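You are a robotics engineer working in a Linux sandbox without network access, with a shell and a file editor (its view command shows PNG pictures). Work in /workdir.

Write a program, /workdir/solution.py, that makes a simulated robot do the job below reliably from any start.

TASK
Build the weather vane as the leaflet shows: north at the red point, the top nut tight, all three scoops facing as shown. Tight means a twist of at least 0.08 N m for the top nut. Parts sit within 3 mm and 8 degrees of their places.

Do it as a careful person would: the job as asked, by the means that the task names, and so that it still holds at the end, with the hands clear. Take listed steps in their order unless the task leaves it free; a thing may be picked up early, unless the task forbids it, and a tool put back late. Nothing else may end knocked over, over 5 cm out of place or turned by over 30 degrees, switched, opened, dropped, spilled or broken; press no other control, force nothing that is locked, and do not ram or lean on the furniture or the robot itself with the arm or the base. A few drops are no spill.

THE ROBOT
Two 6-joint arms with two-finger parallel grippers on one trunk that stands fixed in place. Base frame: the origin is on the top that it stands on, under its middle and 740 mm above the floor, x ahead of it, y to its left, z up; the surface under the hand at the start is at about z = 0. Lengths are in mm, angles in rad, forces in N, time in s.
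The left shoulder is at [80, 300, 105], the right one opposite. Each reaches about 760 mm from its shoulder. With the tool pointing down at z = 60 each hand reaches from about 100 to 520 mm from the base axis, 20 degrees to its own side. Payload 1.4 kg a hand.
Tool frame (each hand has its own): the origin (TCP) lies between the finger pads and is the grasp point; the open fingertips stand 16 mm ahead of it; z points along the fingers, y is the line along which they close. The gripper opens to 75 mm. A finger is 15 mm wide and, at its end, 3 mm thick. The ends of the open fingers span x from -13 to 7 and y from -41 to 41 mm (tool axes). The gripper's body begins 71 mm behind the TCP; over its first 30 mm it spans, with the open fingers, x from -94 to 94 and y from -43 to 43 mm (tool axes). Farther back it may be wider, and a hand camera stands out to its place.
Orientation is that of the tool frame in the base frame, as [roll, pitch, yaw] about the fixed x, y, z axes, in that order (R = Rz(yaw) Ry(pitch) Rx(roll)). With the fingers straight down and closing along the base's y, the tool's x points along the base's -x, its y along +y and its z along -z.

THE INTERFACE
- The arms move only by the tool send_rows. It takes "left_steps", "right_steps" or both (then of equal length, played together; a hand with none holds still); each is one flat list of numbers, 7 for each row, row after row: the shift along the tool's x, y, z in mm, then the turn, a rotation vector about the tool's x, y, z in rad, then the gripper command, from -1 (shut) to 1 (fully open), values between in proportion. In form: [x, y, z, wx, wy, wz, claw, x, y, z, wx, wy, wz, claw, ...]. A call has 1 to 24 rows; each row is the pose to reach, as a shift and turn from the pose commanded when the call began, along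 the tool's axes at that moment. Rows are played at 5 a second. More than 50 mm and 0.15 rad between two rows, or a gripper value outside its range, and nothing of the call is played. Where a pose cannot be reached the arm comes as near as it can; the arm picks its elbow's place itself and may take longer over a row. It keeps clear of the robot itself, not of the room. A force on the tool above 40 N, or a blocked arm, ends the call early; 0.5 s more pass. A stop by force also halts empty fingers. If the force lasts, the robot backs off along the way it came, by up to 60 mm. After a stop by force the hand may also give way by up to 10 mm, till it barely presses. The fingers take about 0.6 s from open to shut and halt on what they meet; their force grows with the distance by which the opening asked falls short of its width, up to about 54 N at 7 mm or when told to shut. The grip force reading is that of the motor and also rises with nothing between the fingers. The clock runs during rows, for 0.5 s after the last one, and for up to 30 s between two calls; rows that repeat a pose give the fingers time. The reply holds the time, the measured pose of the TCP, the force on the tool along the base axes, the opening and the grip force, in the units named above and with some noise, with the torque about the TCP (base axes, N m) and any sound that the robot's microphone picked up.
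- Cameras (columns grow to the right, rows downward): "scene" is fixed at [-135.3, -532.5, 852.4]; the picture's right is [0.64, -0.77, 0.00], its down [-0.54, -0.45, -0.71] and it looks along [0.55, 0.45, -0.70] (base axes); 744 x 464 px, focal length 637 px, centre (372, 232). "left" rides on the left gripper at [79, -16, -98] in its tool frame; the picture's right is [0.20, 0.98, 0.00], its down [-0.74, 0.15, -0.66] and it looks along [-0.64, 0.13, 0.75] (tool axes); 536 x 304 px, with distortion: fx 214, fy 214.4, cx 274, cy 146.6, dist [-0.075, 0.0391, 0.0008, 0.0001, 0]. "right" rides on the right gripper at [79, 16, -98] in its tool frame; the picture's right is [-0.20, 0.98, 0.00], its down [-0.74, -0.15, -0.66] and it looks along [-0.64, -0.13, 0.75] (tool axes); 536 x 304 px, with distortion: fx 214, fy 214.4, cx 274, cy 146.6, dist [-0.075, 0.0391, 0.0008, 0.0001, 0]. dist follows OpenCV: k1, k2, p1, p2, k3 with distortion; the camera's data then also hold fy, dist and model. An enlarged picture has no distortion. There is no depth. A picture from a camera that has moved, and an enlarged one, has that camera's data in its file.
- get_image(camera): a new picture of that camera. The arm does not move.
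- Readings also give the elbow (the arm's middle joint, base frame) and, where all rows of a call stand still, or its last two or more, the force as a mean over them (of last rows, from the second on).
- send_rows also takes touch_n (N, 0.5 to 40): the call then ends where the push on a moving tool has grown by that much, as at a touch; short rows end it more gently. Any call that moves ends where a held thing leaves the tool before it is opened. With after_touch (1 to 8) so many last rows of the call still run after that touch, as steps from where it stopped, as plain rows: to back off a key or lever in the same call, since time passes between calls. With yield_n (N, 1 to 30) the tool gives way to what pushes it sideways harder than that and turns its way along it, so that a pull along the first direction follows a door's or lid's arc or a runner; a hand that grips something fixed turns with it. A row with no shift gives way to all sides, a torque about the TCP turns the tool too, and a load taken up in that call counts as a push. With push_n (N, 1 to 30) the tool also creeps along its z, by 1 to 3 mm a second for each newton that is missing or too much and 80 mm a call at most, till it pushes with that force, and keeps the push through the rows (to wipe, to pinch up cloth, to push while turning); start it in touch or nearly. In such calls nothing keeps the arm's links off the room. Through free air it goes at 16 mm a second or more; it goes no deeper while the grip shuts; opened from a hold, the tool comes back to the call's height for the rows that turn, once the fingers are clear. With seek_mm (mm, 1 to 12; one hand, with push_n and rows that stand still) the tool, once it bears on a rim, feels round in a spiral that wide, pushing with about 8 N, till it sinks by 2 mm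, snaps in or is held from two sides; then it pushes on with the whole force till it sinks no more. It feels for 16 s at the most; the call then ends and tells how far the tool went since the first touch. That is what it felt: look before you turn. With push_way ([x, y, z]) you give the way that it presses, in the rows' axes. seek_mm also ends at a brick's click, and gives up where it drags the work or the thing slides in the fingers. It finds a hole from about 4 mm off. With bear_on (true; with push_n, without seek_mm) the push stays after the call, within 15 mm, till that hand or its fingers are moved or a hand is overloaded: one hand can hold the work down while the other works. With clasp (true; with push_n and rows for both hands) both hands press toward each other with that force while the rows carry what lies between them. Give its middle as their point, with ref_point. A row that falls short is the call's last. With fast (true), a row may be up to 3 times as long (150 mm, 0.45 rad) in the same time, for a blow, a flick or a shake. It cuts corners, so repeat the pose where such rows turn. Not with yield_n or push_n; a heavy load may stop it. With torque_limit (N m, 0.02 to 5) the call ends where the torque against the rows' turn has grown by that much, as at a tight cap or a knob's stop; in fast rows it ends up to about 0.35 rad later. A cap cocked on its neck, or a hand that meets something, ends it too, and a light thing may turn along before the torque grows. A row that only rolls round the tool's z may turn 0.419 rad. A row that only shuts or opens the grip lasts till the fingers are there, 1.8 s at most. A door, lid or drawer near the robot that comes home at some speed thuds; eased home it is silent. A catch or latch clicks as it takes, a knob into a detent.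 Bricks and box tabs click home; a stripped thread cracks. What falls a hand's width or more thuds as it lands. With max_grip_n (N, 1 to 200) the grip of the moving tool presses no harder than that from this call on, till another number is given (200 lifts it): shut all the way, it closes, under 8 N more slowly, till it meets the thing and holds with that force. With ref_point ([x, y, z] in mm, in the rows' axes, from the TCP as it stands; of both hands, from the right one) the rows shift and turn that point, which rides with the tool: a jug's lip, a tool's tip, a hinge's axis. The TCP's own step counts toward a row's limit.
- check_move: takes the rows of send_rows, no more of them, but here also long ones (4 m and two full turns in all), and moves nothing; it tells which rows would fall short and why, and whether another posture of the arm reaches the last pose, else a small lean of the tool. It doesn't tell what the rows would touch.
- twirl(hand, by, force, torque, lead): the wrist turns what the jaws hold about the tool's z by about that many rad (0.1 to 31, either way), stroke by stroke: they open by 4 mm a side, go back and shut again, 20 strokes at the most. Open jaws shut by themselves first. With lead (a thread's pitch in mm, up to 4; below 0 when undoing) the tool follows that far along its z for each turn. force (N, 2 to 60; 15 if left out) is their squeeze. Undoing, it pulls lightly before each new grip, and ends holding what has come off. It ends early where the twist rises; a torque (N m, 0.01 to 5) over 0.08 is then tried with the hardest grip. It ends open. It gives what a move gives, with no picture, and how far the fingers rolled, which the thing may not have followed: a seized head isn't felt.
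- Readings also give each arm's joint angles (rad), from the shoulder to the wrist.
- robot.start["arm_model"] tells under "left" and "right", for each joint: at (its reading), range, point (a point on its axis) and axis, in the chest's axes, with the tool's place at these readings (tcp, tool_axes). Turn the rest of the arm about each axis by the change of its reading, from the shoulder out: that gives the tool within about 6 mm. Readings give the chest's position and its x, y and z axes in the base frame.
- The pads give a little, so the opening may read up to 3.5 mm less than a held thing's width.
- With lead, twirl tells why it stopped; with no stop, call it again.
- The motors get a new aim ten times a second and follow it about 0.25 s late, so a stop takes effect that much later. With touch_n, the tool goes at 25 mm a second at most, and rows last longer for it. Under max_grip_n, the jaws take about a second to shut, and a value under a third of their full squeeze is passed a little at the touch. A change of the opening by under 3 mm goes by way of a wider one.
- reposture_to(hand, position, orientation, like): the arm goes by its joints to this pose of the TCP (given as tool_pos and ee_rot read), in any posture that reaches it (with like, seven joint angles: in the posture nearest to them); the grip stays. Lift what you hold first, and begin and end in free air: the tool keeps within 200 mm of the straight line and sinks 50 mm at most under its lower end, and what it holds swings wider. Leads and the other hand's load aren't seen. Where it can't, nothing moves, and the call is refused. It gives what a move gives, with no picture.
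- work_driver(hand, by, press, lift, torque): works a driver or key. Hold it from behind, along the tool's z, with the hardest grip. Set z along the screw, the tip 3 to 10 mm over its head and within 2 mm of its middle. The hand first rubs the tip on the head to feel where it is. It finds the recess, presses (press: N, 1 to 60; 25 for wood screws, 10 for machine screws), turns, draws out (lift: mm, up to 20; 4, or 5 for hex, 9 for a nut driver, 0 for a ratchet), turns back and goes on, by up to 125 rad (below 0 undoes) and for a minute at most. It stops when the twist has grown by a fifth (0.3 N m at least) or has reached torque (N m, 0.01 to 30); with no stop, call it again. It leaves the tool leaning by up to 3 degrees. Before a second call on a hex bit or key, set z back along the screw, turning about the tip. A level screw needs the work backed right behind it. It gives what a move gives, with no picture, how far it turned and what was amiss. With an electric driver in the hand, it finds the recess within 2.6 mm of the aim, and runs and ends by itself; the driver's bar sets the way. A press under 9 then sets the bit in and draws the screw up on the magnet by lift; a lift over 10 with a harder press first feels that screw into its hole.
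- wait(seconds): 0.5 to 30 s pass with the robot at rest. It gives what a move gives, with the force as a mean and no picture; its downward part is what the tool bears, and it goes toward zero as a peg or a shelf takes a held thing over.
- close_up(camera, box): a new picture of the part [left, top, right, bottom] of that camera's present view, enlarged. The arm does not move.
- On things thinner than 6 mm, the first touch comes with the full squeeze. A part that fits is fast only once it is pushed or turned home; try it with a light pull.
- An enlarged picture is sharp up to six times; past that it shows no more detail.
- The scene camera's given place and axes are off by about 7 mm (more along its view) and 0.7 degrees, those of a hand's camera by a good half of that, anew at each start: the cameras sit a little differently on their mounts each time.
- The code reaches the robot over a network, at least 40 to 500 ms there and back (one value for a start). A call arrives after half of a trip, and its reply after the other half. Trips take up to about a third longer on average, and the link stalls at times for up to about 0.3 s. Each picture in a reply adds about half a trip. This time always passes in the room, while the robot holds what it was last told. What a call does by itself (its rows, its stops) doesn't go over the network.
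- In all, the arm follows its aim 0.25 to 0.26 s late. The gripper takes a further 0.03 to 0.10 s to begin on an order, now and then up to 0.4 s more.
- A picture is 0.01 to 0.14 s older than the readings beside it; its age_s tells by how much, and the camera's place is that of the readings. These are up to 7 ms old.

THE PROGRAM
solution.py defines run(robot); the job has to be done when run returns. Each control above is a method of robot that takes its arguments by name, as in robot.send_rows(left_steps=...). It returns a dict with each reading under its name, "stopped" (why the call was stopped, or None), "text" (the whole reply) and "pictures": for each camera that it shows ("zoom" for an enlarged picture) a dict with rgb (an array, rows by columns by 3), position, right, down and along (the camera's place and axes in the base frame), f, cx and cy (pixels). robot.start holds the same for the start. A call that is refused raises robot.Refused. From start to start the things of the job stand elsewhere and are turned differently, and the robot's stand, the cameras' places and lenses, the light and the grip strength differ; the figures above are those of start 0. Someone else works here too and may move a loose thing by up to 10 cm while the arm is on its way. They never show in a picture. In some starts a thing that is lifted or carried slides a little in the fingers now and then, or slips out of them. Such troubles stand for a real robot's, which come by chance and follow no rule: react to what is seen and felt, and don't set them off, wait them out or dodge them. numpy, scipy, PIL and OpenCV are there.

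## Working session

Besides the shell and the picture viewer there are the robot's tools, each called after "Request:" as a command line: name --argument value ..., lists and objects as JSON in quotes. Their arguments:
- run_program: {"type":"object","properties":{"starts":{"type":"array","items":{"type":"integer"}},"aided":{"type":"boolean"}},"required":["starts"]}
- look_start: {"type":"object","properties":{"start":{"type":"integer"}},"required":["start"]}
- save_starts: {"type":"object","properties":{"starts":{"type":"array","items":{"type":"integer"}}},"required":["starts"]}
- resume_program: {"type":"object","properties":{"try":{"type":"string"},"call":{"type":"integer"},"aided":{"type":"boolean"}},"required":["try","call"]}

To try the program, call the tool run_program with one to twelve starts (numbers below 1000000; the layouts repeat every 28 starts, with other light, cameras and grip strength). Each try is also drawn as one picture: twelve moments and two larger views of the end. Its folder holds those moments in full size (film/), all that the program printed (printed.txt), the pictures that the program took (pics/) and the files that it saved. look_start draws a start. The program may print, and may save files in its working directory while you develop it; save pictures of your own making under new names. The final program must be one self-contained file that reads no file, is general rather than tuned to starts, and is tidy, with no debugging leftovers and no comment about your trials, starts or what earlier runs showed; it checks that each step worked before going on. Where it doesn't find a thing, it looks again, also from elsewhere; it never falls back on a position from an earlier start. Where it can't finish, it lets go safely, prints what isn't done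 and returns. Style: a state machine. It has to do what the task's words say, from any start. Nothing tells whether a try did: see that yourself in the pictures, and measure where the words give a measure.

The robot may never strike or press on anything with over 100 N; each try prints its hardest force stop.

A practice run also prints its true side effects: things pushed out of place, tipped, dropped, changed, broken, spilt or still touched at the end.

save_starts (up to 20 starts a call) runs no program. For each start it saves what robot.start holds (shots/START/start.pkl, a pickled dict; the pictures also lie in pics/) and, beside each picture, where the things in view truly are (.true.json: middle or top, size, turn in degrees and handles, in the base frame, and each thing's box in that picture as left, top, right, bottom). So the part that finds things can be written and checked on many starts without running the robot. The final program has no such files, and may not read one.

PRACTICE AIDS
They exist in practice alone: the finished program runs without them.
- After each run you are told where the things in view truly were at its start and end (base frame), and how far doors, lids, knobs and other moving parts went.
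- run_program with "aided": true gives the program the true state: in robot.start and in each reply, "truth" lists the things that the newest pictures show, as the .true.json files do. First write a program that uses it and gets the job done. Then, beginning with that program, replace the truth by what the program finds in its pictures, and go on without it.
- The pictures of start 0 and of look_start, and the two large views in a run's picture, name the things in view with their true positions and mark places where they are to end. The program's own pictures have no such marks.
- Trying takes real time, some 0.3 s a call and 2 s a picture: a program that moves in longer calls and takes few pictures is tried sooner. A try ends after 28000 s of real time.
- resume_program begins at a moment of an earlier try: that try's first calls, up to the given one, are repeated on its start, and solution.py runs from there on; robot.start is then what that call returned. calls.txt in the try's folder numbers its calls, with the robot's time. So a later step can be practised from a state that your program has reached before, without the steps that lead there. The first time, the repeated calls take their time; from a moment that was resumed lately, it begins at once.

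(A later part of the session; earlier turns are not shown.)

Request:
run_program --starts '[3]' --aided true

```text
start 3: the program ran to its end; ended at 4 s after 9 calls; force stops 0; side effects: none; picture: runs/003_start3/film.png
truly, at the start (base frame, mm): north sign middle [465.0, 300.0, 38.0], turned -90.0 degrees; east sign middle [465.0, 440.0, 38.0], turned -90.0 degrees; south sign middle [465.0, 230.0, 38.0], turned -90.0 degrees; west sign middle [465.0, 370.0, 38.0], turned -90.0 degrees; mast sleeve middle [225.0, 206.0, 44.0], turned -64.0 degrees; wind arrow middle [429.0, 407.0, 34.0], turned -98.0 degrees; three-armed wheel middle [295.0, -293.0, 21.0], turned -86.0 degrees; wind scoop middle [539.0, -108.0, 29.0], turned -97.0 degrees; wind scoop middle [515.0, -263.0, 19.0], turned -107.0 degrees; wind scoop middle [560.0, -332.0, 29.0], turned -85.0 degrees; top nut middle [451.0, 53.0, 22.0], turned 173.0 degrees; tennis ball middle [337.0, 576.0, 33.0], turned 86.0 degrees; grey play board middle [360.0, 50.0, 16.0], turned -90.0 degrees; compass base middle [320.0, 50.0, 90.0], turned -90.0 degrees
truly, at the end (base frame, mm): north sign middle [465.0, 300.0, 38.0], turned -90.0 degrees; east sign middle [465.0, 440.0, 38.0], turned -90.0 degrees; south sign middle [465.0, 230.0, 38.0], turned -90.0 degrees; west sign middle [465.0, 370.0, 38.0], turned -90.0 degrees; mast sleeve middle [225.0, 206.0, 44.0], turned -64.0 degrees; wind arrow middle [429.0, 407.0, 34.0], turned -98.0 degrees; three-armed wheel middle [295.0, -293.0, 21.0], turned -86.0 degrees; wind scoop middle [539.0, -108.0, 29.0], turned -97.0 degrees; wind scoop middle [515.0, -263.0, 19.0], turned -107.0 degrees; wind scoop middle [560.0, -332.0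, 29.0], turned -85.0 degrees; top nut middle [451.0, 53.0, 22.0], turned 173.0 degrees; tennis ball middle [337.0, 576.0, 33.0], turned 86.0 degrees; grey play board middle [360.0, 50.0, 16.0], turned -90.0 degrees; compass base middle [320.0, 50.0, 90.0], turned -90.0 degrees
uth sign', 'centre': [465.0, 230.0, 38.0], 'size': [34.0, 5.0, 46.0], 'yaw': -90.0, 'tilt': 0, 'foot_top_z': [15.0, 61.0]}, {'name': 'west sign', 'centre': [465.0, 370.0, 38.0], 'size': [34.0, 5.0, 46.0], 'yaw': -90.0, 'tilt': 0, 'foot_top_z': [15.0, 61.0]}, {'name': 'mast sleeve', 'centre': [225.0, 206.0, 44.0], 'size': [18.0, 18.0, 65.0], 'yaw': -64.0, 'tilt': 0, 'foot_top_z': [11.0, 76.0]}, {'name': 'wind arrow', 'centre': [429.0, 407.0, 34.0], 'size': [178.0, 19.0, 45.0], 'yaw': -98.0, 'tilt': 0, 'foot_top_z': [11.0, 56.0]}, {'name': 'three-armed wheel', 'centre': [295.0, -293.0, 21.0], 'size': [117.0, 135.0, 20.0], 'yaw': -86.0, 'tilt': 0, 'foot_top_z': [11.0, 31.0]}, {'name': 'wind scoop', 'centre': [539.0, -108.0, 29.0], 'size': [40.0, 20.0, 58.0], 'yaw': -97.0, 'tilt': 0, 'foot_top_z': [0.0, 59.0]}, {'name': 'wind scoop', 'centre': [515.0, -263.0, 19.0], 'size': [40.0, 20.0, 58.0], 'yaw': -107.0, 'tilt': 72, 'foot_top_z': [-1.0, 38.0]}, {'name': 'wind scoop', 'centre': [560.0, -332.0, 29.0], 'size': [40.0, 20.0, 58.0], 'yaw': -85.0, 'tilt': 0, 'foot_top_z': [0.0, 59.0]}, {'name': 'top nut', 'centre': [451.0, 53.0, 22.0], 'size': [26.0, 26.0, 22.0], 'yaw': 173.0, 'tilt': 0, 'foot_top_z': [11.0, 33.0]}, {'name': 'tennis ball', 'centre': [337.0, 576.0, 33.0], 'size': [66.0, 66.0, 66.0], 'yaw': 86.0, 'tilt': 0, 'foot_top_z': [0.0, 66.0]}, {'name': 'grey play board', 'centre': [360.0, 50.0, 16.0], 'size': [900.0, 350.0, 31.0], 'yaw': -90.0, 'tilt': 0, 'foot_top_z': [0.0, 31.0]}, {'name': 'compass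 base', 'centre': [320.0, 50.0, 90.0], 'size': [160.0, 160.0, 158.0], 'yaw': -90.0, 'tilt': 0, 'foot_top_z': [11.0, 169.0]}]
2.38 times; it has an f, cx and cy of its own {'zoom': ((464, 744, 3), 1437.1, 364.9, 504.5)}
5.46 times; it has an f, cx and cy of its own {'zoom': ((464, 744, 3), 3296.8, 546.7, 1048.1)}
5.16 times; it has an f, cx and cy of its own {'zoom': ((464, 744, 3), 3113.6, 124.5, 938.3)}
5.46 times; it has an f, cx and cy of its own {'zoom': ((464, 744, 3), 3296.8, 628.6, 775.2)}
4.64 times; it has an f, cx and cy of its own {'zoom': ((464, 744, 3), 2802.3, 242.1, 566.1)}
3.87 times; it has an f, cx and cy of its own {'zoom': ((464, 744, 3), 2335.2, 553.7, 162.4)}
5.80 times; it has an f, cx and cy of its own {'zoom': ((464, 744, 3), 3502.8, 963.6, 562.6)}
5.16 times; it has an f, cx and cy of its own {'zoom': ((464, 744, 3), 3113.6, -133.2, -479.5)}
5.72 times; it has an f, cx and cy of its own {'zoom': ((464, 744, 3), 3456.4, -675.3, -185.8)}
```

```bash
cd /workdir; ls -R runs/003_start3; cat runs/003_start3/calls.txt; head -c 600 runs/003_start3/printed.txt; python3 - <<'E'
from PIL import Image
import glob
fs=sorted(glob.glob('runs/003_start3/pics/*zoom*.png'))
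W=Image.new('RGB',(744*2,464*2))
for i,f in enumerate(fs[1:5]): W.paste(Image.open(f),((i%2)*744,(i//2)*464))
W.save('tmp/a.png')
W=Image.new('RGB',(744*2,464*2))
for i,f in enumerate(fs[5:9]): W.paste(Image.open(f),((i%2)*744,(i//2)*464))
W.save('tmp/b.png')
E
```

```text
runs/003_start3:
calls.txt
film
film.png
pics
printed.txt
solution.py

runs/003_start3/film:
00_0s.png
01_0s.png
02_0s.png
03_0s.png
04_0s.png
05_0s.png
06_4s.png
07_4s.png
08_4s.png
09_4s.png
10_4s.png
11_4s.png

runs/003_start3/pics:
000_left.json
000_left.png
000_right.json
000_right.png
000_scene.json
000_scene.png
001_zoom.json
001_zoom.png
002_zoom.json
002_zoom.png
003_zoom.json
003_zoom.png
004_zoom.json
004_zoom.png
005_zoom.json
005_zoom.png
006_zoom.json
006_zoom.png
007_zoom.json
007_zoom.png
008_zoom.json
008_zoom.png
009_zoom.json
009_zoom.png
1 0.2 s close_up
2 0.6 s close_up
3 1.2 s close_up
4 1.6 s close_up
5 2.1 s close_up
6 2.6 s close_up
7 3.1 s close_up
8 3.6 s close_up
9 4.0 s close_up
['Refused', 'start']
[{'name': 'north sign', 'centre': [465.0, 300.0, 38.0], 'size': [34.0, 5.0, 46.0], 'yaw': -90.0, 'tilt': 0, 'foot_top_z': [15.0, 61.0]}, {'name': 'east sign', 'centre': [465.0, 440.0, 38.0], 'size': [34.0, 5.0, 46.0], 'yaw': -90.0, 'tilt': 0, 'foot_top_z': [15.0, 61.0]}, {'name': 'south sign', 'centre': [465.0, 230.0, 38.0], 'size': [34.0, 5.0, 46.0], 'yaw': -90.0, 'tilt': 0, 'foot_top_z': [15.0, 61.0]}, {'name': 'west sign', 'centre': [465.0, 370.0, 38.0], 'size': [34.0, 5.0, 46.0], 'yaw': -90.0, 'tilt': 0, 'foot_top_z': [15.0, 61.0]}, {'name': 'mast sleeve', 'centre': [2
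```

View /workdir/tmp/a.png

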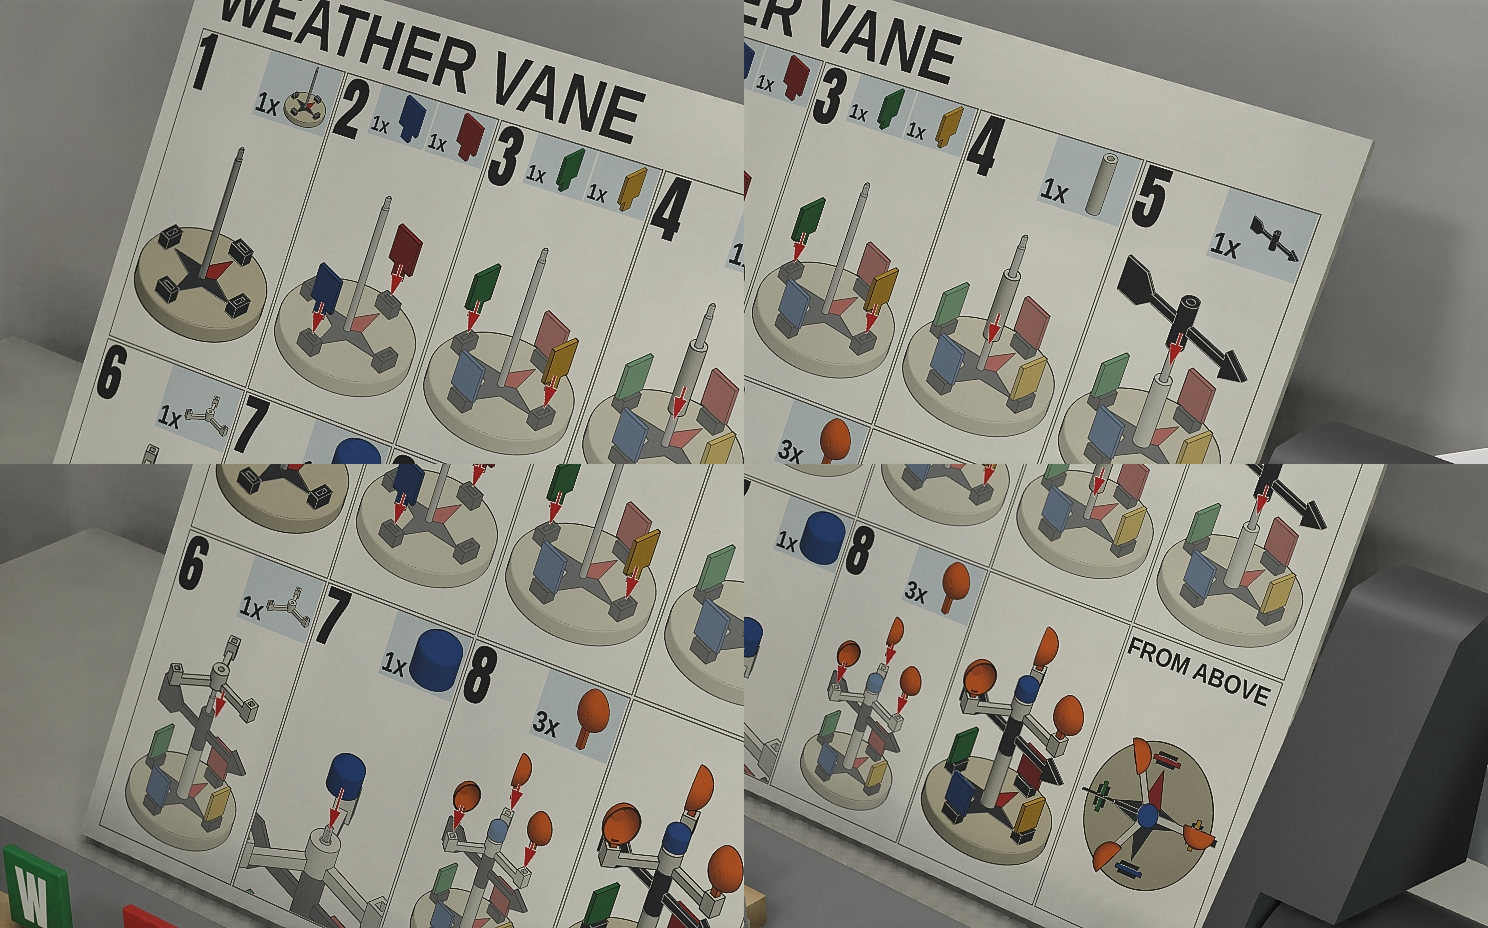

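View /workdir/tmp/b.png

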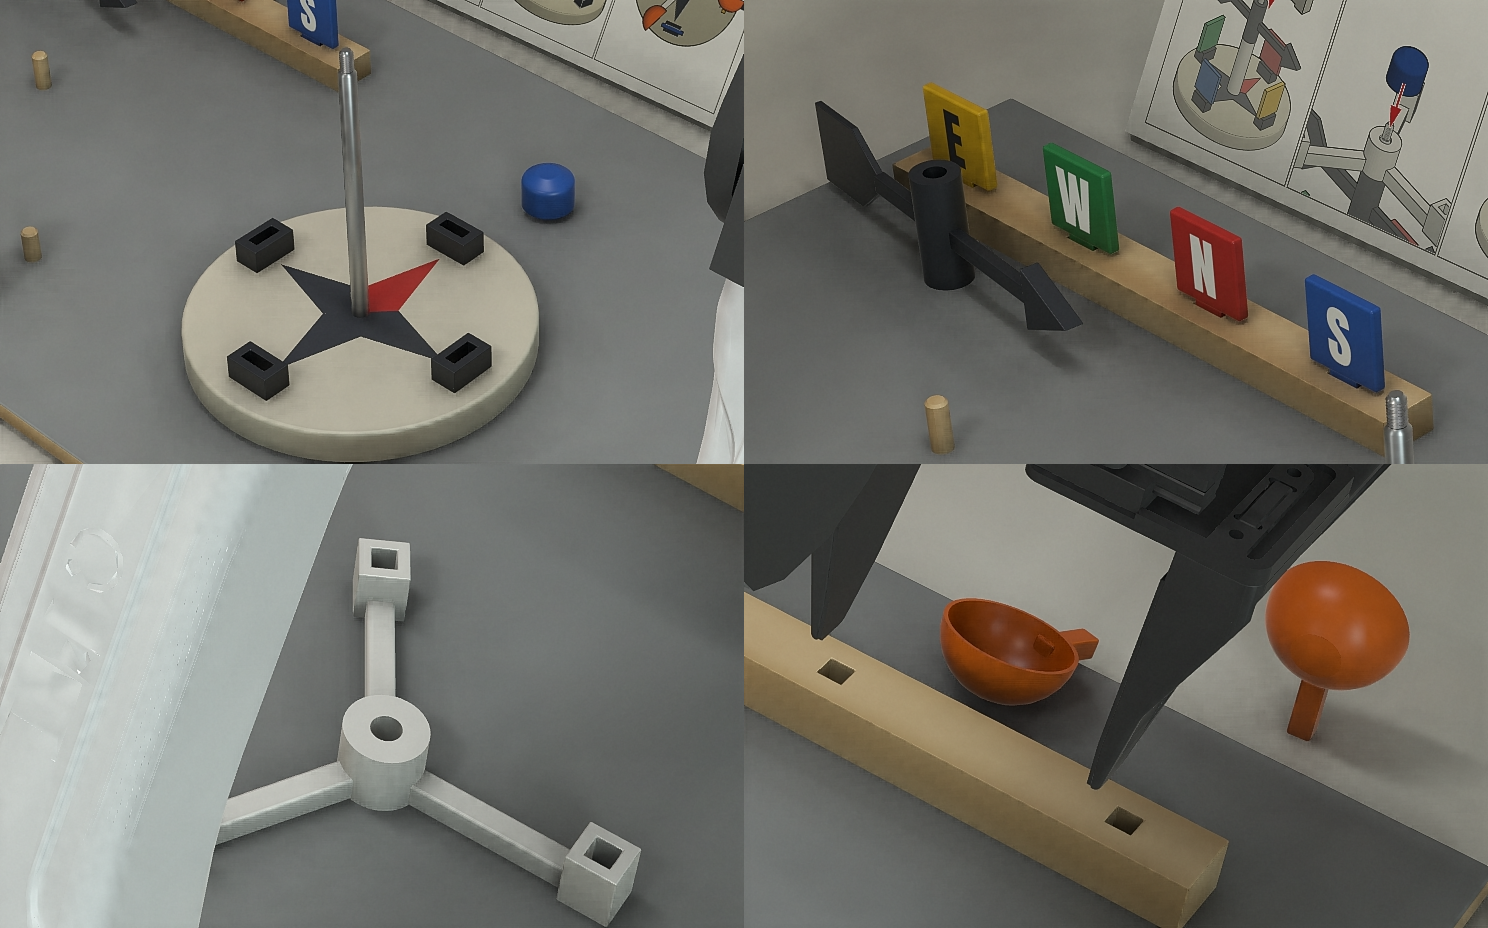

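```bash
cd /workdir; python3 - <<'E'
import json,pickle,numpy as np
from PIL import Image
for s in range(28):
    st=pickle.load(open(f'shots/{s}/start.pkl','rb'))
    p=st['pictures']
    T={}
    for c in ('scene','left','right'):
        for x in json.load(open(f'shots/{s}/pics/000_{c}.true.json'))['things']: T[(x['name'],tuple(x['centre']))]=x
    def g(n): return ' '.join(f"({int(x['centre'][0])},{int(x['centre'][1])},{int(x['centre'][2])} y{int(x['yaw'])} t{x['tilt']})" for k,x in T.items() if k[0]==n)
    print(s,'cam',p['scene']['position'].round(),round(p['scene']['f']),'f',p['left']['f'],p['right']['f'],'base',g('compass base')[:9],'L',np.round(st['left_tool_pos']),'R',np.round(st['right_tool_pos']),st['chest position'])
    if s in(5,12,13,14,15,16,21): print('    ',g('mast sleeve'),g('wind arrow'),g('three-armed wheel'),g('top nut'),g('wind scoop'))
W=Image.new('RGB',(496*4,309*4))
for i,s in enumerate(range(6,22)): W.paste(Image.open(f'shots/{s}/pics/000_scene.png').resize((496,309),Image.LANCZOS),((i%4)*496,(i//4)*309))
W.save('tmp/a.png')
E
```

```text
0 cam [-135. -532.  852.] 637 f 214.0 214.0 base (320,0,90 L [396. 296. 117.] R [ 395. -297.  123.] [0.0, 0.1, 105.0]
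1 cam [  48. -965.  338.] 637 f 214.0 214.0 base (320,-50, L [398. 297. 117.] R [ 397. -297.  122.] [-0.1, -0.1, 105.1]
2 cam [-505. 1068. 1246.] 637 f 214.0 214.0 base (270,0,90 L [397. 297. 126.] R [ 396. -297.  127.] [0.0, -0.1, 105.2]
3 cam [-226. -544.  703.] 604 f 214.0 214.0 base (320,50,9 L [245. 492. 116.] R [ 396. -296.  122.] [0.1, -0.2, 105.0]
4 cam [ 142.  431. 1071.] 547 f 214.0 214.0 base (320,150, L [212. 517. 117.] R [ 396. -297.  122.] [-0.2, -0.0, 105.1]
5 cam [-515. 1087. 1066.] 637 f 214.0 214.0 base (320,-50, L [395. 297. 118.] R [ 396. -297.  123.] [-0.2, -0.0, 104.9]
     (330,-203,44 y-95 t0) (287,271,34 y38 t0) (327,-319,21 y-105 t0) (240,-198,22 y103 t0) (513,-282,19 y70 t75) (538,-353,29 y-128 t0)
6 cam [-187. -776. 1117.] 637 f 214.0 214.0 base (320,-50, L [396. 297. 117.] R [ 397. -296.  122.] [0.2, 0.1, 105.0]
7 cam [  81.  121. 1076.] 637 f 214.0 214.0 base (270,150, L [192. 528. 117.] R [ 397. -296.  122.] [-0.0, 0.1, 105.1]
8 cam [  38. -233. 1110.] 523 f 214.0 214.0 base (320,-50, L [398. 297. 118.] R [ 201. -522.  122.] [0.0, 0.1, 105.0]
9 cam [-579.  940.  522.] 637 f 214.0 214.0 base (320,50,9 L [398. 297. 115.] R [ 397. -297.  122.] [0.2, -0.0, 105.0]
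10 cam [  69. -256. 1144.] 624 f 214.0 214.0 base (320,50,9 L [274. 460. 118.] R [ 397. -297.  122.] [0.0, 0.2, 105.1]
11 cam [-590. -902. 1271.] 637 f 214.0 214.0 base (320,0,90 L [396. 297. 124.] R [ 397. -297.  128.] [-0.0, -0.1, 105.1]
12 cam [  41. -825.  451.] 637 f 214.0 214.0 base (320,0,90 L [398. 296. 115.] R [ 396. -297.  122.] [-0.1, -0.1, 104.9]
     (515,266,44 y13 t0) (329,371,34 y-179 t0) (299,-335,21 y46 t0) (332,-172,22 y-14 t0) (565,-68,9 y76 t76) (556,-260,29 y140 t0) (488,-340,25 y75 t111)
13 cam [  95.  157. 1130.] 629 f 214.0 214.0 base (320,50,9 L [275. 460. 116.] R [ 397. -296.  122.] [-0.1, -0.1, 105.0]
     (376,-69,44 y89 t0) (522,450,34 y78 t0) (366,-202,21 y16 t0) (257,-163,22 y98 t0) (539,-141,29 y-70 t0) (529,-317,19 y176 t75) (369,-367,19 y145 t75)
14 cam [-246. -648.  774.] 625 f 214.0 214.0 base (270,0,90 L [392. 297. 118.] R [ 397. -297.  122.] [-0.0, -0.2, 104.9]
     (171,231,44 y12 t0) (257,187,34 y-5 t0) (362,-458,21 y-122 t0)  (326,-257,19 y146 t75) (488,-320,17 y-142 t54) (494,-414,11 y118 t94)
15 cam [ -32.  114. 1108.] 637 f 214.0 214.0 base (320,50,9 L [240. 496. 117.] R [ 397. -296.  122.] [0.1, -0.1, 105.0]
     (519,376,44 y-126 t0) (483,99,34 y-57 t0) (263,-245,21 y132 t0) (225,-119,22 y29 t0) (546,-144,29 y-57 t0) (486,-191,25 y121 t111) (474,-384,19 y119 t75)
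16 cam [-497. 1112. 1244.] 637 f 214.0 214.0 base (270,0,90 L [397. 297. 116.] R [ 398. -297.  122.] [-0.1, -0.1, 105.2]
     (246,329,44 y165 t0) (317,302,34 y-84 t0) (276,-361,21 y46 t0) (382,-30,22 y131 t0) (447,-165,19 y146 t75) (445,-291,20 y-147 t76)
17 cam [ -42.  180. 1071.] 637 f 214.0 214.0 base (270,150, L [212. 518. 117.] R [ 397. -296.  122.] [-0.1, -0.0, 105.1]
18 cam [-187. -432.  805.] 557 f 214.0 214.0 base (320,150, L [203. 523. 117.] R [ 397. -297.  122.] [0.1, 0.0, 105.1]
19 cam [  -9.  220. 1064.] 578 f 214.0 214.0 base (320,50,9 L [396. 297. 117.] R [ 397. -297.  122.] [-0.0, -0.2, 105.0]
20 cam [ -66.  167. 1408.] 637 f 214.0 214.0 base (320,50,9 L [396. 297. 112.] R [ 397. -296.  121.] [0.1, -0.1, 105.1]
21 cam [ -40. -600.  761.] 524 f 214.0 214.0 base (270,0,90 L [396. 297. 120.] R [ 396. -296.  122.] [0.1, 0.1, 104.9]
     (303,404,44 y-114 t0) (237,268,34 y-144 t0) (253,-299,21 y25 t0) (225,-115,22 y-177 t0) (386,-241,19 y-7 t75) (481,-266,17 y-96 t54)
22 cam [ -19. 1256.  369.] 637 f 214.0 214.0 base (320,50,9 L [397. 296. 117.] R [ 397. -297.  122.] [-0.1, 0.1, 105.3]
23 cam [  66. -202. 1103.] 619 f 214.0 214.0 base (320,-50, L [399. 297. 124.] R [ 397. -297.  122.] [0.0, 0.0, 105.0]
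24 cam [-185. -891. 1154.] 637 f 214.0 214.0 base (320,0,90 L [396. 297. 117.] R [ 397. -296.  122.] [-0.2, -0.1, 105.1]
25 cam [  38. -119. 1080.] 448 f 214.0 214.0 base (320,100, L [198. 523. 115.] R [ 396. -297.  122.] [-0.1, 0.1, 105.0]
26 cam [ 119.  -58. 1115.] 637 f 214.0 214.0 base (320,0,90 L [396. 297. 117.] R [ 396. -296.  122.] [0.1, 0.0, 105.0]
27 cam [-401.  674.  324.] 605 f 214.0 214.0 base (320,50,9 L [398. 297. 119.] R [ 396. -297.  127.] [-0.0, -0.0, 105.0]
```

View /workdir/tmp/a.png

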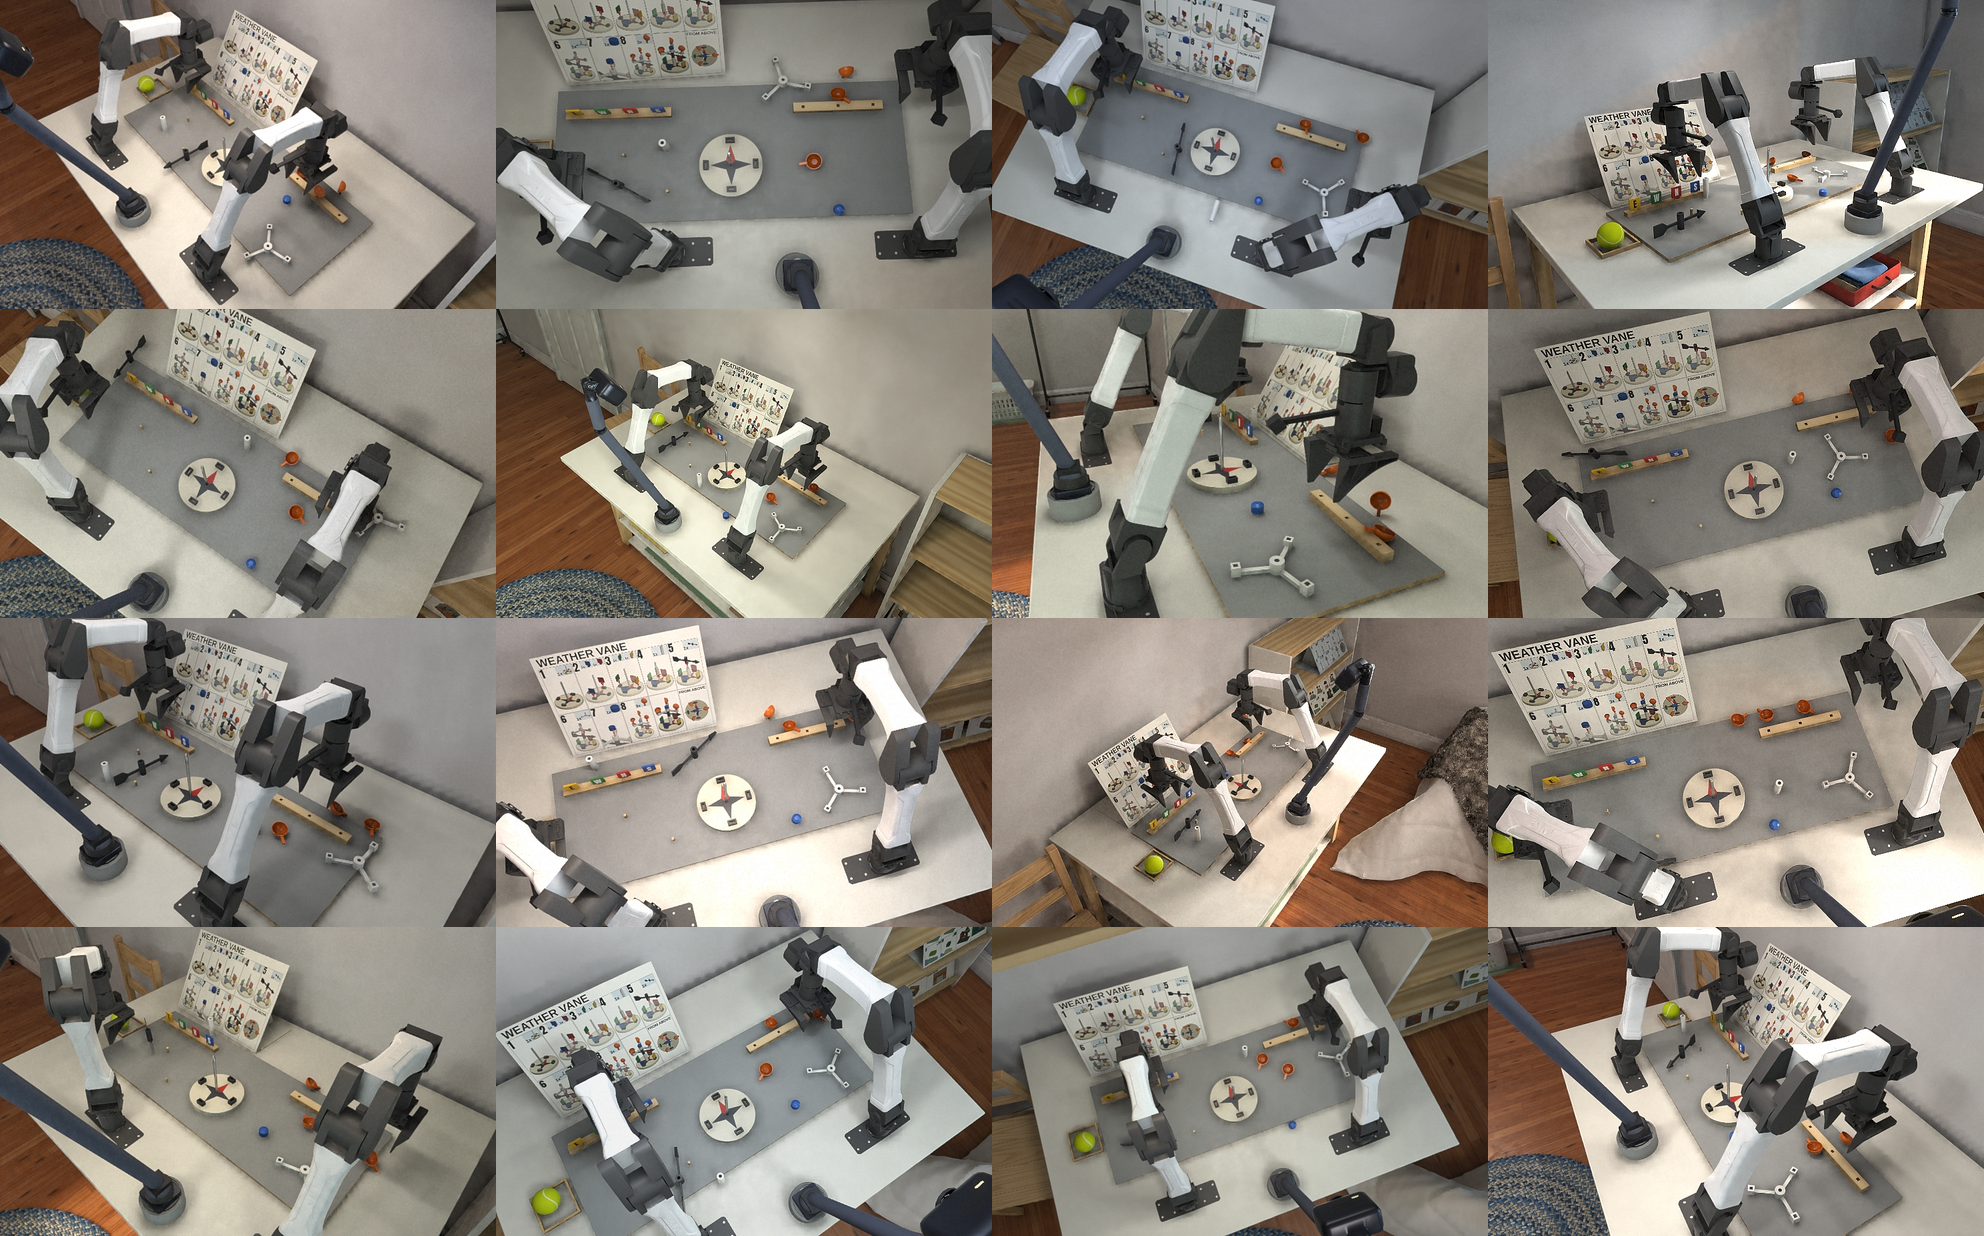

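```bash
cd /workdir
python3 - <<'E'
import pickle,numpy as np
from scipy.spatial.transform import Rotation as Ro
np.set_printoptions(precision=3,suppress=True,linewidth=160)
for s in (0,3,8):
  st=pickle.load(open(f'shots/{s}/start.pkl','rb'))
  for h in('left','right'):
    m=st['arm_model'][h]
    at=np.array(m['at']);P=np.array(m['point']);A=np.array(m['axis'])
    # bring to zero
    def T(i,d):
        M=np.eye(4);R=Ro.from_rotvec(A[i]*d).as_matrix();M[:3,:3]=R;M[:3,3]=P[i]-R@P[i];return M
    q=np.array([0,0,0,np.pi/2,np.pi/2,np.pi/2,0])
    M=np.eye(4);out=[]
    for i in range(7):
        out.append(np.r_[M[:3,:3]@P[i]+M[:3,3],M[:3,:3]@A[i]])
        M=M@T(i,q[i]-at[i])
    print(s,h);print(np.array(out));print(M[:3,:3]@m['tcp']+M[:3,3]);print(M[:3,:3]@np.array(m['tool_axes']).T)
E
```

```text
0 left
[[ 60.    300.    -40.9     0.      0.     -1.   ]
 [ 80.001 299.957   0.      0.      1.      0.   ]
 [ 80.001 299.957   0.      0.      0.      0.   ]
 [ 79.993 299.943 263.985   0.      1.      0.   ]
 [325.059 299.921 324.043   0.      1.      0.   ]
 [364.51  300.023 249.993   1.     -0.     -0.   ]
 [325.006 299.963 214.731   0.      0.      1.   ]]
[280.958 300.02   83.692]
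[[-1. -0. -0.]
 [-0.  1. -0.]
 [ 0.  0. -1.]]
0 right
[[  60.    -300.     -40.9      0.       0.       1.   ]
 [  80.    -300.022    0.       0.       1.       0.   ]
 [  80.    -300.022    0.       0.       0.       0.   ]
 [  80.    -299.922  264.018    0.       1.      -0.   ]
 [ 324.952 -299.958  324.071    0.       1.       0.   ]
 [ 364.458 -299.986  250.055   -1.       0.       0.   ]
 [ 324.93  -299.949  214.717    0.       0.      -1.   ]]
[ 280.955 -299.928   83.795]
[[-1.  0.  0.]
 [ 0.  1.  0.]
 [-0.  0. -1.]]
3 left
[[ 60.    300.    -40.9     0.      0.     -1.   ]
 [ 79.961 299.955   0.      0.      1.      0.   ]
 [ 79.961 299.955   0.      0.      0.      0.   ]
 [ 80.014 300.007 264.011   0.      1.     -0.   ]
 [325.032 299.929 323.995   0.      1.     -0.   ]
 [364.49  299.967 250.029   1.     -0.     -0.   ]
 [325.033 299.957 214.692   0.      0.      1.   ]]
[280.978 299.97   83.735]
[[-1.  0. -0.]
 [ 0.  1. -0.]
 [ 0. -0. -1.]]
3 right
[[  60.    -300.     -40.9      0.       0.       1.   ]
 [  80.001 -299.94     0.      -0.       1.       0.   ]
 [  80.001 -299.94     0.       0.       0.       0.   ]
 [  79.983 -299.958  264.056   -0.       1.      -0.   ]
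 [ 324.919 -299.914  324.057   -0.       1.      -0.   ]
 [ 364.409 -299.975  250.085   -1.      -0.      -0.   ]
 [ 324.94  -299.972  214.718    0.      -0.      -1.   ]]
[ 280.925 -300.042   83.793]
[[-1. -0.  0.]
 [-0.  1. -0.]
 [-0. -0. -1.]]
8 left
[[ 60.    300.    -40.9     0.      0.     -1.   ]
 [ 80.001 299.943   0.      0.      1.      0.   ]
 [ 80.001 299.943   0.      0.      0.      0.   ]
 [ 79.989 299.952 264.07    0.      1.     -0.   ]
 [324.928 299.955 324.085   0.      1.     -0.   ]
 [364.428 300.033 250.054   1.     -0.      0.   ]
 [324.959 300.028 214.781  -0.      0.      1.   ]]
[280.994 299.97   83.759]
[[-1. -0.  0.]
 [-0.  1. -0.]
 [-0.  0. -1.]]
8 right
[[  60.    -300.     -40.9      0.       0.       1.   ]
 [  80.012 -299.991    0.      -0.       1.       0.   ]
 [  80.012 -299.991    0.       0.       0.       0.   ]
 [  79.99  -300.015  264.005   -0.       1.      -0.   ]
 [ 324.957 -299.947  324.08    -0.       1.       0.   ]
 [ 364.506 -300.03   250.011   -1.      -0.      -0.   ]
 [ 324.943 -299.971  214.778    0.       0.      -1.   ]]
[ 280.891 -299.986   83.751]
[[-1. -0.  0.]
 [ 0.  1.  0.]
 [-0.  0. -1.]]
```

```bash
cd /workdir; mkdir -p src; cat > tmp/kin0.py <<'E'
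import numpy as np, pickle
from scipy.spatial.transform import Rotation as Ro
np.set_printoptions(precision=2,suppress=True,linewidth=160)
def rot(v): return Ro.from_rotvec(v).as_matrix()
LO=np.array([-2.583,-1.536,0.035,-1.536,0.035,-2.059]);HI=np.array([3.019,2.059,3.054,1.536,3.107,2.059])
def ik(side,p,R):
    w=p+R@np.array([-44,0,-166.3])-np.array([60,300*side,105])
    az=np.arctan2(w[1],w[0]); e=np.array([np.cos(az),np.sin(az),0]); n=np.array([-e[1],e[0],0]); z=R[:,2]
    q6=np.arcsin(np.clip(z@n,-1,1)); ph=np.arctan2(z@e,-z[2])
    r=w@e-20-74*np.sin(ph); h=w[2]+74*np.cos(ph)
    L1=264;L2=np.hypot(245,60);D=np.hypot(r,h)
    c=(L1*L1+D*D-L2*L2)/(2*L1*D)
    if abs(c)>1: return None
    up=np.arctan2(h,r)+np.arccos(c); q2=np.pi/2-up
    fa=np.arctan2(h-L1*np.sin(up),r-L1*np.cos(up))-np.arctan2(60,245)
    q4=np.pi/2+q2+fa
    q5=np.pi/2+fa-ph
    x0=-(np.cos(ph)*e+np.sin(ph)*np.array([0,0,1.]))
    q7=np.arctan2(np.cross(x0,R[:,0])@z,x0@R[:,0])
    return np.array([-side*az,q2,q4,q5,np.pi/2-side*-q6,q7*-side])
def margin(q): return -9 if q is None else np.minimum(q-LO,HI-q).min()
if __name__=='__main__':
    for s in (0,3,8):
      st=pickle.load(open(f'shots/{s}/start.pkl','rb'))
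      for h,sd in(('left',1),('right',-1)):
        print(ik(sd,np.array(st[h+'_tool_pos']),Ro.from_euler('xyz',st[h+'_ee_rot']).as_matrix()).round(3),st[h+'_joint angles'])
    D=np.diag([-1.,1,-1])
    for base in ((320,-50),(320,0),(320,50),(320,150),(270,0),(270,150)):
      for sd in(1,-1):
        az0=np.arctan2(base[1]-300*sd,base[0]-60)
        print('base',base,'side',sd,'dist',round(np.hypot(base[1]-300*sd,base[0]-60)))
        for z in (100,170,200,240):
            row=[]
            for tilt in (0,10,20,30,45,60,90):
                ok=[a for a in range(-180,180,5) if margin(ik(sd,np.array([*base,z]),rot([0,0,az0+np.radians(a)])@rot([0,-np.radians(tilt),0])@D))>0.05]
                row.append(f'{tilt}:{min(ok)}..{max(ok)}({len(ok)})' if ok else f'{tilt}:-')
            print('   z',z,' '.join(row))
E
python3 tmp/kin0.py
```

```text
[0.01 0.44 1.82 1.39 1.57 0.01] [0.009, 0.438, 0.0, 1.323, 1.395, 1.567, 0.009]
[0.01 0.45 1.85 1.44 1.57 0.01] [0.007, 0.449, 0.0, 1.288, 1.436, 1.567, 0.009]
[-0.69  0.1   1.38  1.28  1.58 -0.69] [-0.691, 0.099, 0.0, 1.758, 1.281, 1.581, -0.689]
[0.01 0.45 1.85 1.43 1.56 0.01] [0.007, 0.452, 0.0, 1.286, 1.431, 1.566, 0.007]
[0.01 0.44 1.82 1.4  1.57 0.01] [0.007, 0.44, 0.0, 1.318, 1.395, 1.569, 0.007]
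[-0.87  0.06  1.37  1.3   1.58 -0.87] [-0.871, 0.061, 0.0, 1.775, 1.304, 1.581, -0.871]
base (320, -50) side 1 dist 436
   z 100 0:-120..120(18) 10:-95..95(39) 20:-85..85(35) 30:-85..85(35) 45:-80..80(33) 60:-80..80(33) 90:-60..60(25)
   z 170 0:- 10:- 20:-45..45(19) 30:-65..65(27) 45:-70..70(29) 60:-70..70(29) 90:-60..60(25)
   z 200 0:- 10:- 20:0..0(1) 30:-50..50(21) 45:-65..65(27) 60:-70..70(29) 90:-60..60(25)
   z 240 0:- 10:- 20:- 30:-30..30(13) 45:-55..55(23) 60:-65..65(27) 90:-60..60(25)
base (320, -50) side -1 dist 361
   z 100 0:-120..120(49) 10:-115..115(47) 20:-110..110(45) 30:-100..100(41) 45:-90..90(37) 60:-80..80(33) 90:-55..55(23)
   z 170 0:- 10:-55..55(23) 20:-70..70(29) 30:-75..75(31) 45:-75..75(31) 60:-70..70(29) 90:-55..55(23)
   z 200 0:- 10:- 20:-50..50(21) 30:-65..65(27) 45:-70..70(29) 60:-70..70(29) 90:-55..55(23)
   z 240 0:- 10:- 20:- 30:-45..45(19) 45:-60..60(25) 60:-65..65(27) 90:-55..55(23)
base (320, 0) side 1 dist 397
   z 100 0:-120..120(49) 10:-115..115(47) 20:-100..100(41) 30:-90..90(37) 45:-85..85(35) 60:-80..80(33) 90:-60..60(25)
   z 170 0:- 10:- 20:-60..60(25) 30:-70..70(29) 45:-75..75(31) 60:-70..70(29) 90:-60..60(25)
   z 200 0:- 10:- 20:-40..40(17) 30:-60..60(25) 45:-65..65(27) 60:-70..70(29) 90:-60..60(25)
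   z 240 0:- 10:- 20:- 30:-40..40(17) 45:-60..60(25) 60:-65..65(27) 90:-60..60(25)
base (320, 0) side -1 dist 397
   z 100 0:-120..120(49) 10:-115..115(47) 20:-100..100(41) 30:-90..90(37) 45:-85..85(35) 60:-80..80(33) 90:-60..60(25)
   z 170 0:- 10:- 20:-60..60(25) 30:-70..70(29) 45:-75..75(31) 60:-70..70(29) 90:-60..60(25)
   z 200 0:- 10:- 20:-40..40(17) 30:-60..60(25) 45:-65..65(27) 60:-70..70(29) 90:-60..60(25)
   z 240 0:- 10:- 20:- 30:-40..40(17) 45:-60..60(25) 60:-65..65(27) 90:-60..60(25)
base (320, 50) side 1 dist 361
   z 100 0:-120..120(49) 10:-115..115(47) 20:-110..110(45) 30:-100..100(41) 45:-90..90(37) 60:-80..80(33) 90:-55..55(23)
   z 170 0:- 10:-55..55(23) 20:-70..70(29) 30:-75..75(31) 45:-75..75(31) 60:-70..70(29) 90:-55..55(23)
   z 200 0:- 10:- 20:-50..50(21) 30:-65..65(27) 45:-70..70(29) 60:-70..70(29) 90:-55..55(23)
   z 240 0:- 10:- 20:- 30:-45..45(19) 45:-60..60(25) 60:-65..65(27) 90:-55..55(23)
base (320, 50) side -1 dist 436
   z 100 0:-120..120(18) 10:-95..95(39) 20:-85..85(35) 30:-85..85(35) 45:-80..80(33) 60:-80..80(33) 90:-60..60(25)
   z 170 0:- 10:- 20:-45..45(19) 30:-65..65(27) 45:-70..70(29) 60:-70..70(29) 90:-60..60(25)
   z 200 0:- 10:- 20:0..0(1) 30:-50..50(21) 45:-65..65(27) 60:-70..70(29) 90:-60..60(25)
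   z 240 0:- 10:- 20:- 30:-30..30(13) 45:-55..55(23) 60:-65..65(27) 90:-60..60(25)
base (320, 150) side 1 dist 300
   z 100 0:-120..120(49) 10:-115..115(47) 20:-110..110(45) 30:-100..100(41) 45:-90..90(37) 60:-75..75(31) 90:-50..50(10)
   z 170 0:- 10:-80..80(33) 20:-80..80(33) 30:-80..80(33) 45:-75..75(31) 60:-70..70(29) 90:-50..50(21)
   z 200 0:- 10:-20..20(9) 20:-60..60(25) 30:-65..65(27) 45:-65..65(27) 60:-65..65(27) 90:-50..50(21)
   z 240 0:- 10:- 20:-25..25(11) 30:-50..50(21) 45:-60..60(25) 60:-60..60(25) 90:-50..50(21)
base (320, 150) side -1 dist 520
   z 100 0:- 10:- 20:-5..5(3) 30:-55..55(23) 45:-70..70(29) 60:-70..70(29) 90:-65..65(27)
   z 170 0:- 10:- 20:- 30:-20..20(9) 45:-55..55(23) 60:-65..65(27) 90:-65..65(27)
   z 200 0:- 10:- 20:- 30:- 45:-45..45(19) 60:-60..60(25) 90:-65..65(27)
   z 240 0:- 10:- 20:- 30:- 45:-30..30(13) 60:-55..55(23) 90:-65..65(27)
base (270, 0) side 1 dist 366
   z 100 0:-120..120(49) 10:-115..115(47) 20:-110..110(45) 30:-100..100(41) 45:-90..90(37) 60:-80..80(33) 90:-55..55(23)
   z 170 0:- 10:-50..50(21) 20:-70..70(29) 30:-75..75(31) 45:-75..75(31) 60:-70..70(29) 90:-55..55(23)
   z 200 0:- 10:- 20:-50..50(21) 30:-65..65(27) 45:-70..70(29) 60:-70..70(29) 90:-55..55(23)
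   z 240 0:- 10:- 20:- 30:-45..45(19) 45:-60..60(25) 60:-65..65(27) 90:-55..55(23)
base (270, 0) side -1 dist 366
   z 100 0:-120..120(49) 10:-115..115(47) 20:-110..110(45) 30:-100..100(41) 45:-90..90(37) 60:-80..80(33) 90:-55..55(23)
   z 170 0:- 10:-50..50(21) 20:-70..70(29) 30:-75..75(31) 45:-75..75(31) 60:-70..70(29) 90:-55..55(23)
   z 200 0:- 10:- 20:-50..50(21) 30:-65..65(27) 45:-70..70(29) 60:-70..70(29) 90:-55..55(23)
   z 240 0:- 10:- 20:- 30:-45..45(19) 45:-60..60(25) 60:-65..65(27) 90:-55..55(23)
base (270, 150) side 1 dist 258
   z 100 0:-120..120(49) 10:-115..115(47) 20:-110..110(45) 30:-100..100(41) 45:-85..85(35) 60:-75..75(31) 90:-45..45(4)
   z 170 0:- 10:-80..80(33) 20:-80..80(33) 30:-75..75(31) 45:-70..70(29) 60:-65..65(27) 90:-45..45(19)
   z 200 0:- 10:-30..30(13) 20:-60..60(25) 30:-65..65(27) 45:-65..65(27) 60:-60..60(25) 90:-45..45(19)
   z 240 0:- 10:- 20:-25..25(11) 30:-45..45(19) 45:-55..55(23) 60:-55..55(23) 90:-45..45(19)
base (270, 150) side -1 dist 497
   z 100 0:- 10:- 20:-50..50(21) 30:-65..65(27) 45:-75..75(31) 60:-75..75(31) 90:-65..65(27)
   z 170 0:- 10:- 20:- 30:-40..40(17) 45:-60..60(25) 60:-65..65(27) 90:-65..65(27)
   z 200 0:- 10:- 20:- 30:-20..20(9) 45:-55..55(23) 60:-65..65(27) 90:-65..65(27)
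   z 240 0:- 10:- 20:- 30:- 45:-45..45(19) 60:-60..60(25) 90:-65..65(27)
```

```bash
cd /workdir
cat > solution.py <<'E'
import numpy as np, time
from scipy.spatial.transform import Rotation as Ro
def rot(v): return Ro.from_rotvec(v).as_matrix()
D=np.diag([-1.,1,-1])
def show(r,h='left'):
    print(r['clock'],r[h+'_tool_pos'],r[h+'_ee_rot'],r[h+'_contact_force'],r[h+'_joint angles'],r[h+'_grip_width'],r['stopped'],list(r.get('pictures',{})))
def run(robot):
    show(robot.start)
    r=robot.check_move(left_steps=[0,0,-300,0,0,0,1]); print(r['text'], list(r))
    r=robot.check_move(left_steps=[0,0,-10,0,0,0,1]); print(r['text'])
    r=robot.send_rows(left_steps=[0,0,0,0,0,0,1]); print(r['text']); print(list(r)); show(r)
    R=rot([0,0,-0.8])@rot([0,-0.0,0])@D
    r=robot.reposture_to(hand='left',position=[290,90,140],orientation=list(Ro.from_matrix(R).as_euler('xyz'))); print(r['text']); show(r)
    for k in range(3):
        r=robot.wait(seconds=0.5); show(r)
    for d in ([1,0,0],)*6+([-1,0,0],)*6+([0,1,0],)*6+([0,-1,0],)*6+([0,0,1],)*6+([0,0,-1],)*6:
        r=robot.send_rows(left_steps=d+[0,0,0,1]); print(d,end=' '); show(r)
    r=robot.get_image(camera='left');print(r['text'],list(r))
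    r=robot.close_up(camera='left',box=[140,0,408,152]);print(r['text'],{k:v for k,v in r['pictures']['zoom'].items() if k!='rgb'},r['pictures']['zoom']['rgb'].shape)
E
```

```text
(no output)
```

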